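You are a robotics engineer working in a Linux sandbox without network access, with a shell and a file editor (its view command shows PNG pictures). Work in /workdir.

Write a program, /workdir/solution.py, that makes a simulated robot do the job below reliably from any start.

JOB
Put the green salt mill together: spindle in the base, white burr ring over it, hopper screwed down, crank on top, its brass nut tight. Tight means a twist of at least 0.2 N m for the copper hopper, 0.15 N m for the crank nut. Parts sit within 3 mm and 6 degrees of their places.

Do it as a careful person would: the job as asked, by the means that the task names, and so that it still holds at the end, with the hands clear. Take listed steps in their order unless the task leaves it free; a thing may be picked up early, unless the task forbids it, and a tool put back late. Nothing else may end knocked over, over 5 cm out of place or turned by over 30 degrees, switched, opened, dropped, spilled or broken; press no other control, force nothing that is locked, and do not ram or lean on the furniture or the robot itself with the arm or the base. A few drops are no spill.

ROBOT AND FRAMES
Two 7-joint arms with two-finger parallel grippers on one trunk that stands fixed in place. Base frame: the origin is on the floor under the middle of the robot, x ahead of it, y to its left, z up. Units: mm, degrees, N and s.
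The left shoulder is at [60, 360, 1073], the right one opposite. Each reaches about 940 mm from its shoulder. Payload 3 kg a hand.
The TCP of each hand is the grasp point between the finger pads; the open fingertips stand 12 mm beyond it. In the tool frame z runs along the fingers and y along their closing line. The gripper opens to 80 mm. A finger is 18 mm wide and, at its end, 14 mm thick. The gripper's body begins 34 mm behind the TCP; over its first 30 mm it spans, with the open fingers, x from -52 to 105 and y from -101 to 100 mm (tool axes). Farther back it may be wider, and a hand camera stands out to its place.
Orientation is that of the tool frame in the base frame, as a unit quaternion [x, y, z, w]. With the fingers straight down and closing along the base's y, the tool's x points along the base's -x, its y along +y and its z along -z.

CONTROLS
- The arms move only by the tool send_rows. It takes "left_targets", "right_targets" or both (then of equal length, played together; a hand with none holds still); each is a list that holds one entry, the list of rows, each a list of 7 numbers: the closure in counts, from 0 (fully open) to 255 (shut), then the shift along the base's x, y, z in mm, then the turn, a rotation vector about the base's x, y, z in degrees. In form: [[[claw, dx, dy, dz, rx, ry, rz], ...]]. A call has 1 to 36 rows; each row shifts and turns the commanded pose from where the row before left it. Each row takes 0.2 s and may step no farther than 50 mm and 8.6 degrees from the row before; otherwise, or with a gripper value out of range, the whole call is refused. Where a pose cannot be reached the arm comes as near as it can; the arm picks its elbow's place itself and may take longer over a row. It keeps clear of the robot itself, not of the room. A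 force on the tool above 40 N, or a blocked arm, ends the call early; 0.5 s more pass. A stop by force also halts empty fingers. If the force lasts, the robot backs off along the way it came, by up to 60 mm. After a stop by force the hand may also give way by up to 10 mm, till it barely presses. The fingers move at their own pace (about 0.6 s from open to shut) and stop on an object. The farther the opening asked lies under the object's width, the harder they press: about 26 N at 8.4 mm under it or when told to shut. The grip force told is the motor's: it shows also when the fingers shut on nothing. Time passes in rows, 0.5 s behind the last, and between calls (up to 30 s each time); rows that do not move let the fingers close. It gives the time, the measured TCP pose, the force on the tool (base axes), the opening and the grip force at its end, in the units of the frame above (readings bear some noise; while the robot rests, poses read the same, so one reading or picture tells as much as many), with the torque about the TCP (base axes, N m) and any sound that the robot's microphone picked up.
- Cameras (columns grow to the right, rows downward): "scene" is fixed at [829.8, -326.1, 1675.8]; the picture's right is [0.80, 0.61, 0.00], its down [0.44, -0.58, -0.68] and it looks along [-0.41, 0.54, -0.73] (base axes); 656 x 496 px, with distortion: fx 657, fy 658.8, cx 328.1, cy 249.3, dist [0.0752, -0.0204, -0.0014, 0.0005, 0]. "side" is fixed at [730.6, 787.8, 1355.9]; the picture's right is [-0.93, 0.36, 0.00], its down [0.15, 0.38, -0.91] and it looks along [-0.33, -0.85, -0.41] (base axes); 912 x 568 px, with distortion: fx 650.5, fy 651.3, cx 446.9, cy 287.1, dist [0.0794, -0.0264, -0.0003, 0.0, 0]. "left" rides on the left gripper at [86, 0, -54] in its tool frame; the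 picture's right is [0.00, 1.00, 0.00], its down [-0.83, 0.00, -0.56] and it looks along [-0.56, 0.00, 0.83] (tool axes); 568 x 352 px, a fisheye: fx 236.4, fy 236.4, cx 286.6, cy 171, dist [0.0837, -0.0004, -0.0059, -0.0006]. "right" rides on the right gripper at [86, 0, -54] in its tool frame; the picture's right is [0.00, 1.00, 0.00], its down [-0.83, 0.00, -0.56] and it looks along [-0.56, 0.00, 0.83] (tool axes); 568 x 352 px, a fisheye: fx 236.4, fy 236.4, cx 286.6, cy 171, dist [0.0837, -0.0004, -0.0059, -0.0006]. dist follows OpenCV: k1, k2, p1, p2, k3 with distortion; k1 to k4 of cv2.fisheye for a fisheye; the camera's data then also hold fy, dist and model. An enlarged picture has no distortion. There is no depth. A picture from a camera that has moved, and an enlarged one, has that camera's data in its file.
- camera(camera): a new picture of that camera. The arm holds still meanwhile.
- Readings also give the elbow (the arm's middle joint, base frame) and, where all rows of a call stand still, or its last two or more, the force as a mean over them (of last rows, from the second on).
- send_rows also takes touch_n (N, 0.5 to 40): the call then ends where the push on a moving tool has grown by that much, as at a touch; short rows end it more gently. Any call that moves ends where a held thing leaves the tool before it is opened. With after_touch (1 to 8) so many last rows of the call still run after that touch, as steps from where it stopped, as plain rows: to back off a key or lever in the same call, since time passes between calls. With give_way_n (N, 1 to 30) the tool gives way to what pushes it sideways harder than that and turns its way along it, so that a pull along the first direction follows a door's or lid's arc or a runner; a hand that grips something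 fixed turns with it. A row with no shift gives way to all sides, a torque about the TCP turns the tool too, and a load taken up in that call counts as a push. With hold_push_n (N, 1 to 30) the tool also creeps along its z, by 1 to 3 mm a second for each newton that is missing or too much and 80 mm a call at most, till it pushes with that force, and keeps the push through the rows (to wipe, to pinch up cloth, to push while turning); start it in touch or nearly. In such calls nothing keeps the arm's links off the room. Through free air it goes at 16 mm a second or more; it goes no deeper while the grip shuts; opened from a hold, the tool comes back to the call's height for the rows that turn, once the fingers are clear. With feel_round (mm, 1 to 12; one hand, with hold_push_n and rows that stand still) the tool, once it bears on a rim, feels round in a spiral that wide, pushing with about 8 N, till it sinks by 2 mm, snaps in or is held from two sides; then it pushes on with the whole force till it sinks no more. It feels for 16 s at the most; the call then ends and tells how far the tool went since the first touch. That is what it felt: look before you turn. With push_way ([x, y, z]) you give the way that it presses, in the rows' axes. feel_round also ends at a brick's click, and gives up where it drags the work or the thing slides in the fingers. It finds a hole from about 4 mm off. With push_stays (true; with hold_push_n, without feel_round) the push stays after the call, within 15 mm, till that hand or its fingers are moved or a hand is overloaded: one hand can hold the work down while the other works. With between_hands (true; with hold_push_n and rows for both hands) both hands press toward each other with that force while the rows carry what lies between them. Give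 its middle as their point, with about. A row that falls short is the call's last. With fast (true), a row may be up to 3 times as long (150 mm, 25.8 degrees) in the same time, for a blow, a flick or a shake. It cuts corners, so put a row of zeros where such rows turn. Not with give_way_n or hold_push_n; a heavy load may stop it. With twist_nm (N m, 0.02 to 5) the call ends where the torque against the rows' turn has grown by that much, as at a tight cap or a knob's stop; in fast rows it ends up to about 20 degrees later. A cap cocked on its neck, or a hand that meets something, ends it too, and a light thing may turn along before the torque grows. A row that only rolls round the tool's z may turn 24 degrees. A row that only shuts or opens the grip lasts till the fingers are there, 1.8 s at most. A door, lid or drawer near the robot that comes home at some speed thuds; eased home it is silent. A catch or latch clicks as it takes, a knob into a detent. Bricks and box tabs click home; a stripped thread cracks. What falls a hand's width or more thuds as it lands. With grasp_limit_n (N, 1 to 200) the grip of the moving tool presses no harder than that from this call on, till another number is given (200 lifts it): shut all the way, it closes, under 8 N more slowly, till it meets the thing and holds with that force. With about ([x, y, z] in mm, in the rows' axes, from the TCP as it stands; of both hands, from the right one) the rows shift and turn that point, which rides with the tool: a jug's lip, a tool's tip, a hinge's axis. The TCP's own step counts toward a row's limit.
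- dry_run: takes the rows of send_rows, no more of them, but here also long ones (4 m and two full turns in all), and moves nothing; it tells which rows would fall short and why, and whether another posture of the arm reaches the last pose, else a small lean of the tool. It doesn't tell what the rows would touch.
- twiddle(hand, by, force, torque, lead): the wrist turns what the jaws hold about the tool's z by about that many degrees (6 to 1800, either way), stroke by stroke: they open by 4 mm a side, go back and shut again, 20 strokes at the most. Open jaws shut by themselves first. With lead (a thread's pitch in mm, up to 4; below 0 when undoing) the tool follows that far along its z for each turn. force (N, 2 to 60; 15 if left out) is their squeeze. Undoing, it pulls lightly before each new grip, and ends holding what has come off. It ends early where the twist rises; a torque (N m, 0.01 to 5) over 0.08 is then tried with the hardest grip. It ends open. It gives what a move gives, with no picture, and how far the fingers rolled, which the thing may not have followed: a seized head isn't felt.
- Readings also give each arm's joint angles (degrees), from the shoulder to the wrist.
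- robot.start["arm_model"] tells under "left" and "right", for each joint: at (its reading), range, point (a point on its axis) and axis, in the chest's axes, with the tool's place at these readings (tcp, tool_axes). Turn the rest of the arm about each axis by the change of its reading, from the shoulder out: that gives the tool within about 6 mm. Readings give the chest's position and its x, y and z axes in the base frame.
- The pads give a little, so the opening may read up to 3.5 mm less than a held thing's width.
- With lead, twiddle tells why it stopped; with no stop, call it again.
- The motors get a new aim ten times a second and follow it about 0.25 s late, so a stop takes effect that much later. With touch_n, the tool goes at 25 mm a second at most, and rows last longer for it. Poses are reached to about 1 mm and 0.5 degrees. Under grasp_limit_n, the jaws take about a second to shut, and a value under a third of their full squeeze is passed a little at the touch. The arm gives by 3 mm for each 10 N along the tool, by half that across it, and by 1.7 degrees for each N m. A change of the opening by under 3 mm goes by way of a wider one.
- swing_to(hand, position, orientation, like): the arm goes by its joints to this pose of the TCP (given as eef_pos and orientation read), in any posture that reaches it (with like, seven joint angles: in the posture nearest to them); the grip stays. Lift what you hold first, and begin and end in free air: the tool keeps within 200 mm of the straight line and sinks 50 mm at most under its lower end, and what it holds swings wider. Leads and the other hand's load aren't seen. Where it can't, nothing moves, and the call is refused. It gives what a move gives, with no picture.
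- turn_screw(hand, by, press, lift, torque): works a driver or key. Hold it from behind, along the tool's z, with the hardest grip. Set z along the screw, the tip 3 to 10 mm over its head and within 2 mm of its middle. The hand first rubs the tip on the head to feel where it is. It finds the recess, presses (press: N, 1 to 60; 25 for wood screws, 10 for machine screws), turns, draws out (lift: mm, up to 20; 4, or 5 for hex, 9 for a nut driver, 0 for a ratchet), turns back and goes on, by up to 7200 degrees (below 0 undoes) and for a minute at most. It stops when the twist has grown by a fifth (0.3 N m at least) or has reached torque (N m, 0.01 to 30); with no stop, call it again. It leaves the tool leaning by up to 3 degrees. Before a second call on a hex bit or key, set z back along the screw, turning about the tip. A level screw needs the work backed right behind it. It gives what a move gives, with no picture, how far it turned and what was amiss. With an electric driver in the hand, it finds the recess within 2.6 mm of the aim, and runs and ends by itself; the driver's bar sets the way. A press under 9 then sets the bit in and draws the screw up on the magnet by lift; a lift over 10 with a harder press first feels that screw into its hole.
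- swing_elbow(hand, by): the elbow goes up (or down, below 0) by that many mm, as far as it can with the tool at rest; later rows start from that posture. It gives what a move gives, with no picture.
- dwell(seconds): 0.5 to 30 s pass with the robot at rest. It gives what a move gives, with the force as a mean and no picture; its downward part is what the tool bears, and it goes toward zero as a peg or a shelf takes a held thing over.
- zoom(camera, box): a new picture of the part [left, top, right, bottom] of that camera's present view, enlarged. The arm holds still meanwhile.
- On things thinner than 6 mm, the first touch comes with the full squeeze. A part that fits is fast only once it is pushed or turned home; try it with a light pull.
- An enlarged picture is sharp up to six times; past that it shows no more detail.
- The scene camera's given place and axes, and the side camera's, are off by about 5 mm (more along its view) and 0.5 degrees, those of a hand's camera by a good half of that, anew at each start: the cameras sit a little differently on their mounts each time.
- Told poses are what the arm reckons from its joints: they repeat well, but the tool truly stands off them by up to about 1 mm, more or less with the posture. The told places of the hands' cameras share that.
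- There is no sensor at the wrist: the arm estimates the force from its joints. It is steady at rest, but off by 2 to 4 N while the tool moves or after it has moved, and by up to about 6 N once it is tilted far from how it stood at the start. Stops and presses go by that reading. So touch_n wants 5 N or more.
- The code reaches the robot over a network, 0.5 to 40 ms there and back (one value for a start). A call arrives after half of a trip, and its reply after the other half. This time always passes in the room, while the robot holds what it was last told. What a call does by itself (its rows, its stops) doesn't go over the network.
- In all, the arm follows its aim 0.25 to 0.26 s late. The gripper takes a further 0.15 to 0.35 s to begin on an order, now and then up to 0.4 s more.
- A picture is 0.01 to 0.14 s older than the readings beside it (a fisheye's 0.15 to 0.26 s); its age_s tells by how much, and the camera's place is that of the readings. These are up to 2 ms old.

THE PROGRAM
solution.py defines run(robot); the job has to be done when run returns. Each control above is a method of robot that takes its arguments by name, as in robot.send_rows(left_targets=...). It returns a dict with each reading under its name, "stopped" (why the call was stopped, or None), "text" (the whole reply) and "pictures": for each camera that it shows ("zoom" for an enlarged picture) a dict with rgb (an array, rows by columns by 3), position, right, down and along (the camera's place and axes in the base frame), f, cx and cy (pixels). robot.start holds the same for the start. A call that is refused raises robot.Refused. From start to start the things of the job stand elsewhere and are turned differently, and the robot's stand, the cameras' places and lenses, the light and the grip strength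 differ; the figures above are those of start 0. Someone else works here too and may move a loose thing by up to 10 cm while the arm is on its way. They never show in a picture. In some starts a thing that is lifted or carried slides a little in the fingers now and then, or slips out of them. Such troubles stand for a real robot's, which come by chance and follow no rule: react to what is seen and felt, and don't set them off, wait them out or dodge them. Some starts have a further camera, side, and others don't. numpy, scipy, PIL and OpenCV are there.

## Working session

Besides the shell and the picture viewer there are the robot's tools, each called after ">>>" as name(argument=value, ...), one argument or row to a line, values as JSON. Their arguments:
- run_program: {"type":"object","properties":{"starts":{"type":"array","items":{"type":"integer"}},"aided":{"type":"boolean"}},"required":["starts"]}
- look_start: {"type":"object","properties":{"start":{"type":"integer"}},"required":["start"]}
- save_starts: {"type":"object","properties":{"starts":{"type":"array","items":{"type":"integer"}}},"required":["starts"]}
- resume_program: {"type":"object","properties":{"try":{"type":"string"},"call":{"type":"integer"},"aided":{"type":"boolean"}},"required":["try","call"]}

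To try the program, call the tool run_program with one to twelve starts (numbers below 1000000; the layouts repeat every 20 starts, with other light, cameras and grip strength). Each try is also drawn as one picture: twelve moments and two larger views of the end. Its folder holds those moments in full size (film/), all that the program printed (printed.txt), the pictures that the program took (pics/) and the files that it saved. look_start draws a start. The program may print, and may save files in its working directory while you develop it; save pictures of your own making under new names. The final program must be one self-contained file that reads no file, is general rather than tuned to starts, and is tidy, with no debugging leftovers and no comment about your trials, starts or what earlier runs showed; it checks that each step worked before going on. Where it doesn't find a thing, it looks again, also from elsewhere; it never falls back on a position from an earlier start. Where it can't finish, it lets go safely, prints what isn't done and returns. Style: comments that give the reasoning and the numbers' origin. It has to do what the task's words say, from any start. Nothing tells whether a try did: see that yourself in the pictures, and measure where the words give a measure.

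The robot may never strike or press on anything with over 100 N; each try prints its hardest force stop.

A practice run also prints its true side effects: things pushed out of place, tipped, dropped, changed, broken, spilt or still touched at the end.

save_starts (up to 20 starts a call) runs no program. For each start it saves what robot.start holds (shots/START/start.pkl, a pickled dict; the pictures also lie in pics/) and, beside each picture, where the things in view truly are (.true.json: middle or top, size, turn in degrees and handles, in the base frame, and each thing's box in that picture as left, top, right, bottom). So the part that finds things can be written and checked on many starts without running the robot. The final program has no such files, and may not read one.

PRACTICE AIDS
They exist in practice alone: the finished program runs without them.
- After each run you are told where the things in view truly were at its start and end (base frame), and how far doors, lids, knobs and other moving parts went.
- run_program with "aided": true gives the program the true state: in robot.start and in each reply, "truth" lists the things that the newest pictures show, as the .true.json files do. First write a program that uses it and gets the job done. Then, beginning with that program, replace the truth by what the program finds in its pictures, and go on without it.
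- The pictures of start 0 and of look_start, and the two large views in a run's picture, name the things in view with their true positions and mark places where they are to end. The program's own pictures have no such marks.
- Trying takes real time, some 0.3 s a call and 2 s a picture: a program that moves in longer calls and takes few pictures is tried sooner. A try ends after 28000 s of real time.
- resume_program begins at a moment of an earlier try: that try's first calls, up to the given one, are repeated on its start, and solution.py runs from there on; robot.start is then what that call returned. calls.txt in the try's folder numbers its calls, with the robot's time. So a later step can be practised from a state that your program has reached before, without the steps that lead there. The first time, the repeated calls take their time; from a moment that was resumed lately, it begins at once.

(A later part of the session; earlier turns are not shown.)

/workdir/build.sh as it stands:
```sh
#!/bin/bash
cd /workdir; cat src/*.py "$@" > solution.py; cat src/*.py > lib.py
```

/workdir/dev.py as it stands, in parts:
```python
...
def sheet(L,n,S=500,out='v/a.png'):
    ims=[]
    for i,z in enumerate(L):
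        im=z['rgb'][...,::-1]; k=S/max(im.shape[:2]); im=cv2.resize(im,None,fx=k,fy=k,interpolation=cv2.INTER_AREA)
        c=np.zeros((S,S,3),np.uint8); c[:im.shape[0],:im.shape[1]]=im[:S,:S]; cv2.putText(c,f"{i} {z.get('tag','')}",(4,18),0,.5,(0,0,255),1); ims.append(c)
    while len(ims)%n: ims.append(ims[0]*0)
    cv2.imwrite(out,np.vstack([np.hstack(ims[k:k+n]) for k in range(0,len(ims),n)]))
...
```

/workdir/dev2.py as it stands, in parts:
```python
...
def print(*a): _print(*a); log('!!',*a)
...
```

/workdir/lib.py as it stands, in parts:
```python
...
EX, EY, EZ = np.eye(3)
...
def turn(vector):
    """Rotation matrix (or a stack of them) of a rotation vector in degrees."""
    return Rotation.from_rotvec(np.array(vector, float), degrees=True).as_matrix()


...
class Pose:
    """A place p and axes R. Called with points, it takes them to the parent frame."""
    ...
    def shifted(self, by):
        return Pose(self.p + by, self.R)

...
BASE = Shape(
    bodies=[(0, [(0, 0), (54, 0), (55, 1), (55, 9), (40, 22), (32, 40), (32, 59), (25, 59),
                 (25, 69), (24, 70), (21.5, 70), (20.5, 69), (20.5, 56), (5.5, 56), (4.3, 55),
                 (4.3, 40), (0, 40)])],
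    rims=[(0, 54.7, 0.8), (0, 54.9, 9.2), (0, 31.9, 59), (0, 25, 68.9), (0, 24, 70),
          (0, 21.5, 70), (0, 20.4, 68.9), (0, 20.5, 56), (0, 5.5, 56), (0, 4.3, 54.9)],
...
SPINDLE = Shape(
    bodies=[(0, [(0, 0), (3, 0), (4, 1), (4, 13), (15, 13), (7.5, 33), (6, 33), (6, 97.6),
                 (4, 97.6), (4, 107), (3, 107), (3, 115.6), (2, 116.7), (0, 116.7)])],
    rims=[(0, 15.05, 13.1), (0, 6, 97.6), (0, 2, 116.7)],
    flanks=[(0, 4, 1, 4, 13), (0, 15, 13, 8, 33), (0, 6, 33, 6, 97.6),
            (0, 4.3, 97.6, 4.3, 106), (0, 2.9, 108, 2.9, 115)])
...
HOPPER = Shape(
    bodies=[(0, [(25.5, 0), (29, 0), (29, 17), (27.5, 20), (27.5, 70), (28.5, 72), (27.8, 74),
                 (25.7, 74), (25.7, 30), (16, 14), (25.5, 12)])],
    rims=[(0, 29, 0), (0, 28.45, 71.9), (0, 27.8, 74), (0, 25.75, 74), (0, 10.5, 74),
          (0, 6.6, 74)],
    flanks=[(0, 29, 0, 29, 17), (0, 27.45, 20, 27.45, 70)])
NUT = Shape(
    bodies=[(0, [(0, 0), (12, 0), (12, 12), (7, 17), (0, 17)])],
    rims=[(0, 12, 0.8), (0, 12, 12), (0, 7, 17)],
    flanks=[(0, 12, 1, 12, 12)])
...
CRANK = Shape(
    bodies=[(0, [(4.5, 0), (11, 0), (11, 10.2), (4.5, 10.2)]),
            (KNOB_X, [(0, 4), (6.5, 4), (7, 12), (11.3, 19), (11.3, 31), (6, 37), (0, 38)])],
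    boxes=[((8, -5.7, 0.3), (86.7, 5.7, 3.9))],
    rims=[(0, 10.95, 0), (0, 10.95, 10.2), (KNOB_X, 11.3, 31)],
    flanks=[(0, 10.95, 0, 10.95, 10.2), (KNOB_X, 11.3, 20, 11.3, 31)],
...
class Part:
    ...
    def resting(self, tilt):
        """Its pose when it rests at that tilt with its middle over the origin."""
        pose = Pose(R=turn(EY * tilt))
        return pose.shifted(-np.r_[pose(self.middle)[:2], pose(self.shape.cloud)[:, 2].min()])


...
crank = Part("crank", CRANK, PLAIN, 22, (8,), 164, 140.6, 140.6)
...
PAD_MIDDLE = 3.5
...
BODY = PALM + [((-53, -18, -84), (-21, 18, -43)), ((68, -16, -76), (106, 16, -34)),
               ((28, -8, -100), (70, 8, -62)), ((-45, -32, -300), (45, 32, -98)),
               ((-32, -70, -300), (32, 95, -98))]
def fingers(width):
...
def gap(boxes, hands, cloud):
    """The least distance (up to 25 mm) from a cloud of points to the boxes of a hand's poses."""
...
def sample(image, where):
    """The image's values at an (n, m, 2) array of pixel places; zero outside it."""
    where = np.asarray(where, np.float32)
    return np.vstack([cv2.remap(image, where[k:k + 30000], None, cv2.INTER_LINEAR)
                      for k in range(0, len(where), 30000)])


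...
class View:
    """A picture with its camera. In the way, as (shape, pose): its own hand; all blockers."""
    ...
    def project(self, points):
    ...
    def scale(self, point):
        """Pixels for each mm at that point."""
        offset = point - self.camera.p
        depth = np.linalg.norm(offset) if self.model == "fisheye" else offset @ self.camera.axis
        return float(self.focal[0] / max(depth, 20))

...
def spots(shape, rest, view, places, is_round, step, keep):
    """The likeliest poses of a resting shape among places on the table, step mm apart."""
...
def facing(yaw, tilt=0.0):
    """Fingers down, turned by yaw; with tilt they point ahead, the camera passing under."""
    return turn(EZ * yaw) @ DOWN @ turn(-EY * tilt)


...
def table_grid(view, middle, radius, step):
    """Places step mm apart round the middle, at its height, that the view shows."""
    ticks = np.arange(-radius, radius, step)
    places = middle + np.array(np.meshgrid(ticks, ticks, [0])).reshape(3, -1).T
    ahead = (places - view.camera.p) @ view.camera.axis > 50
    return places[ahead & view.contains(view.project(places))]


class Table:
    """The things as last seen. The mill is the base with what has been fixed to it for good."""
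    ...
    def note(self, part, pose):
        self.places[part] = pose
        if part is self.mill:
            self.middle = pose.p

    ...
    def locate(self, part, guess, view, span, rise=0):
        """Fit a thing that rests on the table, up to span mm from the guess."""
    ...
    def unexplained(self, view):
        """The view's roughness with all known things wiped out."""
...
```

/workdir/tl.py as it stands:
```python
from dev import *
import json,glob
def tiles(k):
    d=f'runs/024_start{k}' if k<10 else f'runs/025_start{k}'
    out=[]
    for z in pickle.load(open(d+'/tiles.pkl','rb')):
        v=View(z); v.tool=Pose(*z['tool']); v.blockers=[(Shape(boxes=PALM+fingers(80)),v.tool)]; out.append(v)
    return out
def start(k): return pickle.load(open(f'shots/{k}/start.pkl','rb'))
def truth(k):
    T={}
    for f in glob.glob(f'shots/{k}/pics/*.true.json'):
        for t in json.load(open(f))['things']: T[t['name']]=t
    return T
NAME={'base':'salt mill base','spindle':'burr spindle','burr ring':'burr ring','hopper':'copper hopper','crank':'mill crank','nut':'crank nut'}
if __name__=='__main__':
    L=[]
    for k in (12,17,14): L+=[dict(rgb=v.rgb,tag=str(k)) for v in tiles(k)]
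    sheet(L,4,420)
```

View /workdir/v/a.png

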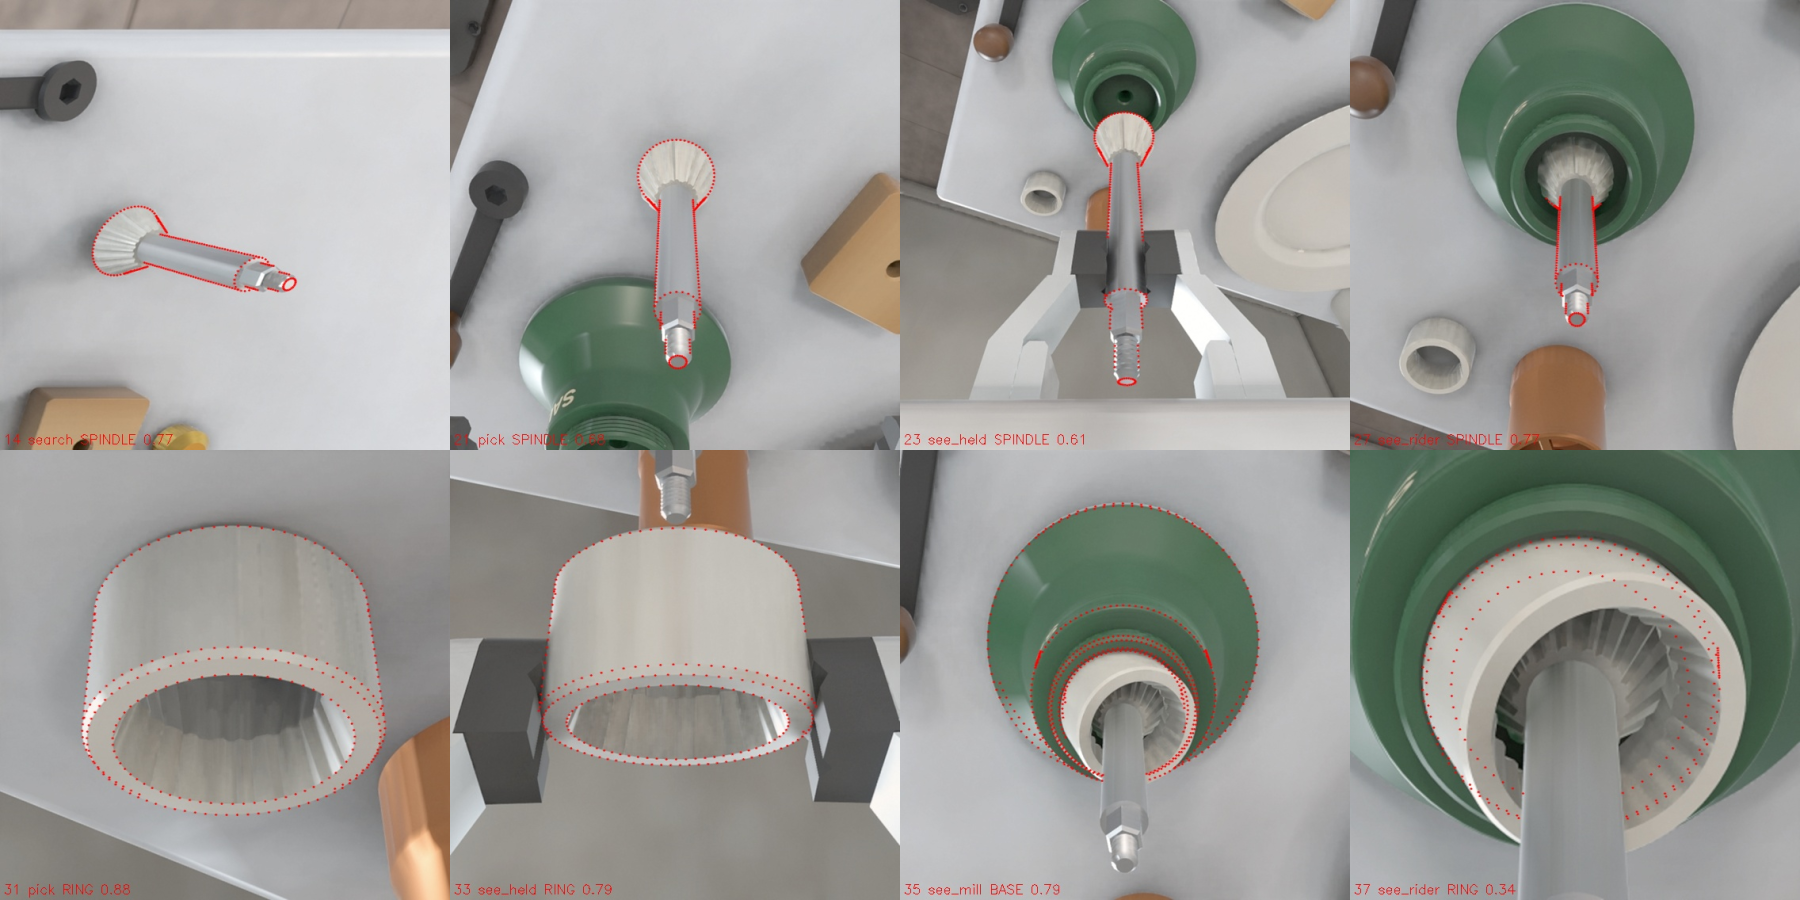

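```bash
cd /workdir
cat > t6.py <<'EOF'
from tl import *
def box(c,size,yaw):
    g=np.array(list(itertools.product(np.linspace(-.5,.5,2+int(size[0]/5)),np.linspace(-.5,.5,2+int(size[1]/5)),(-.5,0,.5))))*size
    return Pose(c,turn(EZ*yaw))(g)
for k in range(20):
    T=truth(k); C=[]
    def P(n): return np.array([*T[n]['centre'][:2],918.])
    B=P('salt mill base'); C+=[BASE.cloud+B,SPINDLE.cloud+B+43*EZ,HOPPER.cloud+P('copper hopper'),NUT.cloud+P('crank nut')]
    C.append((Pose(P('mill crank'),turn(EZ*T['mill crank']['yaw']))@crank.resting(0))(CRANK.cloud))
    b=T['spindle block']; C.append(box(b['centre'],b['size'],b['yaw']))
    C=np.vstack(C); R=P('burr ring'); line=''
    for yaw in range(0,360,15):
        h=Pose(R+20*EZ,facing(yaw,-42))@Pose(-EZ*PAD_MIDDLE)
        g=gap(BODY+fingers(56),[h.shifted(EZ*u) for u in range(0,160,20)],C)
        line+=' .' if g<3 else f'{min(int(g),99):2d}'
        line+=' '
    print(f'{k:2d}',line,R[:2])
EOF
python3 t6.py; ls runs/028_start0/pics | head -20
```

```text
 0  .  .  .  .  .  .  .  .  4  .  . 12 20 25 25 16  8  .  .  .  .  .  .  .  [514.   5.]
 1  .  .  .  .  .  .  .  . 12  3  .  6  9 15 24 25 25 25  5  .  .  .  .  .  [491. -91.]
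 2 25 25 18  8  .  .  .  .  .  .  .  .  .  .  .  .  .  .  .  .  . 17 25 25  [546. -53.]
 3  .  .  .  .  .  .  . 12 13 23 25 25 25 25 25 25 25 25  4  .  .  .  .  .  [ 560. -223.]
 4  .  .  .  .  . 10  5  .  4 19 21 25 25 25 25 25  4  .  .  .  .  .  .  .  [500. -11.]
 5  .  .  .  .  .  .  .  5 23 25 25 25 25 25 25 16  7  .  .  .  .  .  .  .  [393. -15.]
 6 25 23  .  .  .  .  .  .  .  .  .  .  .  .  .  . 17 25 25 25 25 25 25 25  [ 555. -190.]
 7  .  .  .  .  .  .  .  .  8 18 25 25 25 25 25 21 17  .  .  .  .  .  .  .  [471. -40.]
 8  .  .  .  .  .  .  .  .  . 10 25 25 25 25 25 25 25 25 25  8  .  .  .  .  [507.  15.]
 9  .  .  .  .  .  .  .  .  . 11 19 25 25 25 25 25 25 11  .  .  .  .  .  .  [ 496. -150.]
10  .  .  .  .  .  .  .  .  .  .  .  .  .  .  .  .  .  .  .  .  .  .  .  .  [587.  58.]
11  .  4  .  .  .  .  9 17 25 25 25 25 25 25 25 25 25 25 25 12  4  .  .  6  [ 457. -160.]
12 14 14 25 25 25 25 25 25 25 25 25 25 25 25 14 14 15 17 14 14 16 23 18 14  [560. 344.]
13  .  .  .  .  .  .  .  .  .  .  .  .  3 14 12  3  .  .  .  .  .  .  .  .  [414. -13.]
14  .  .  6  6 15 22 17 19 23 25 25 25 25 25 25 25 25 25 25 25 23 19  5  3  [385. -38.]
15 18 15 15 19 21  5  .  .  .  .  .  .  .  .  .  .  .  .  .  .  .  .  .  .  [616. -17.]
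16 11  .  .  .  .  .  .  .  .  .  .  .  .  .  .  .  .  .  . 12 18 25 25 25  [539. -27.]
17  .  .  .  .  .  .  .  .  .  .  . 18 25 25 25 25  9  .  .  .  .  .  .  .  [437.   5.]
18  .  .  .  .  .  .  .  .  .  .  .  .  5 16 10  6 13  4  .  .  .  .  .  .  [479. -47.]
19  .  .  .  .  .  . 10 17 15  8  5  4  7 13 21 25 14  .  .  .  .  .  .  .  [390.  27.]
000_left.json
000_left.png
000_right.json
000_right.png
000_scene.json
000_scene.png
000_side.json
000_side.png
004_zoom.json
004_zoom.png
007_zoom.json
007_zoom.png
013_zoom.json
013_zoom.png
018_zoom.json
018_zoom.png
019_zoom.json
019_zoom.png
020_zoom.json
020_zoom.png
```

```bash
cd /workdir && cat > t7.py <<'EOF'
from tl import *
def pic(path):
    d=json.load(open(path+'.json')); d['rgb']=cv2.imread(path+'.png')[...,::-1]; return View(d)
if __name__=='__main__':
    t=Table(); t.note(t.mill,Pose([526.2,153.7,916.8])); L=[]
    for n in ('018','019'):
        v=pic(f'runs/028_start0/pics/{n}_zoom'); r=t.unexplained(v); L+=[dict(rgb=v.rgb),dict(rgb=np.dstack([r*255]*3).astype(np.uint8))]
        busy=cv2.GaussianBlur(r,(0,0),8*v.scale(t.middle)); print(sample(busy,v.project(np.array([[[494,262,975.]]]))))
        g=table_grid(v,t.middle,450,4)
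        for p in spots(SPINDLE,Pose(),v,g,True,4,12): print(np.round(p.p), end=' ')
        print(t.locate(spindle,Pose([494,262,917]),v,4)[1])
    sheet(L,4,450)
EOF
./build.sh dev2.py; python3 t7.py
```

```text
[[0.]]
[672.  20. 917.] [636.  32. 917.] [656.  28. 917.] [576.  36. 917.] [688.  16. 917.] [516.   8. 917.] [464. 104. 917.] [460. 116. 917.] [484. 128. 917.] [560.  56. 917.] [700.  12. 917.] [476. 100. 917.] 0.0
[[0.2538446]]
[336. 392. 917.] [492. 264. 917.] [340. 408. 917.] [348. 392. 917.] [352. 404. 917.] [352. 416. 917.] [344. 260. 917.] [352. 280. 917.] [332. 260. 917.] [332. 376. 917.] [360. 296. 917.] [356. 428. 917.] 0.5147979152173737
```

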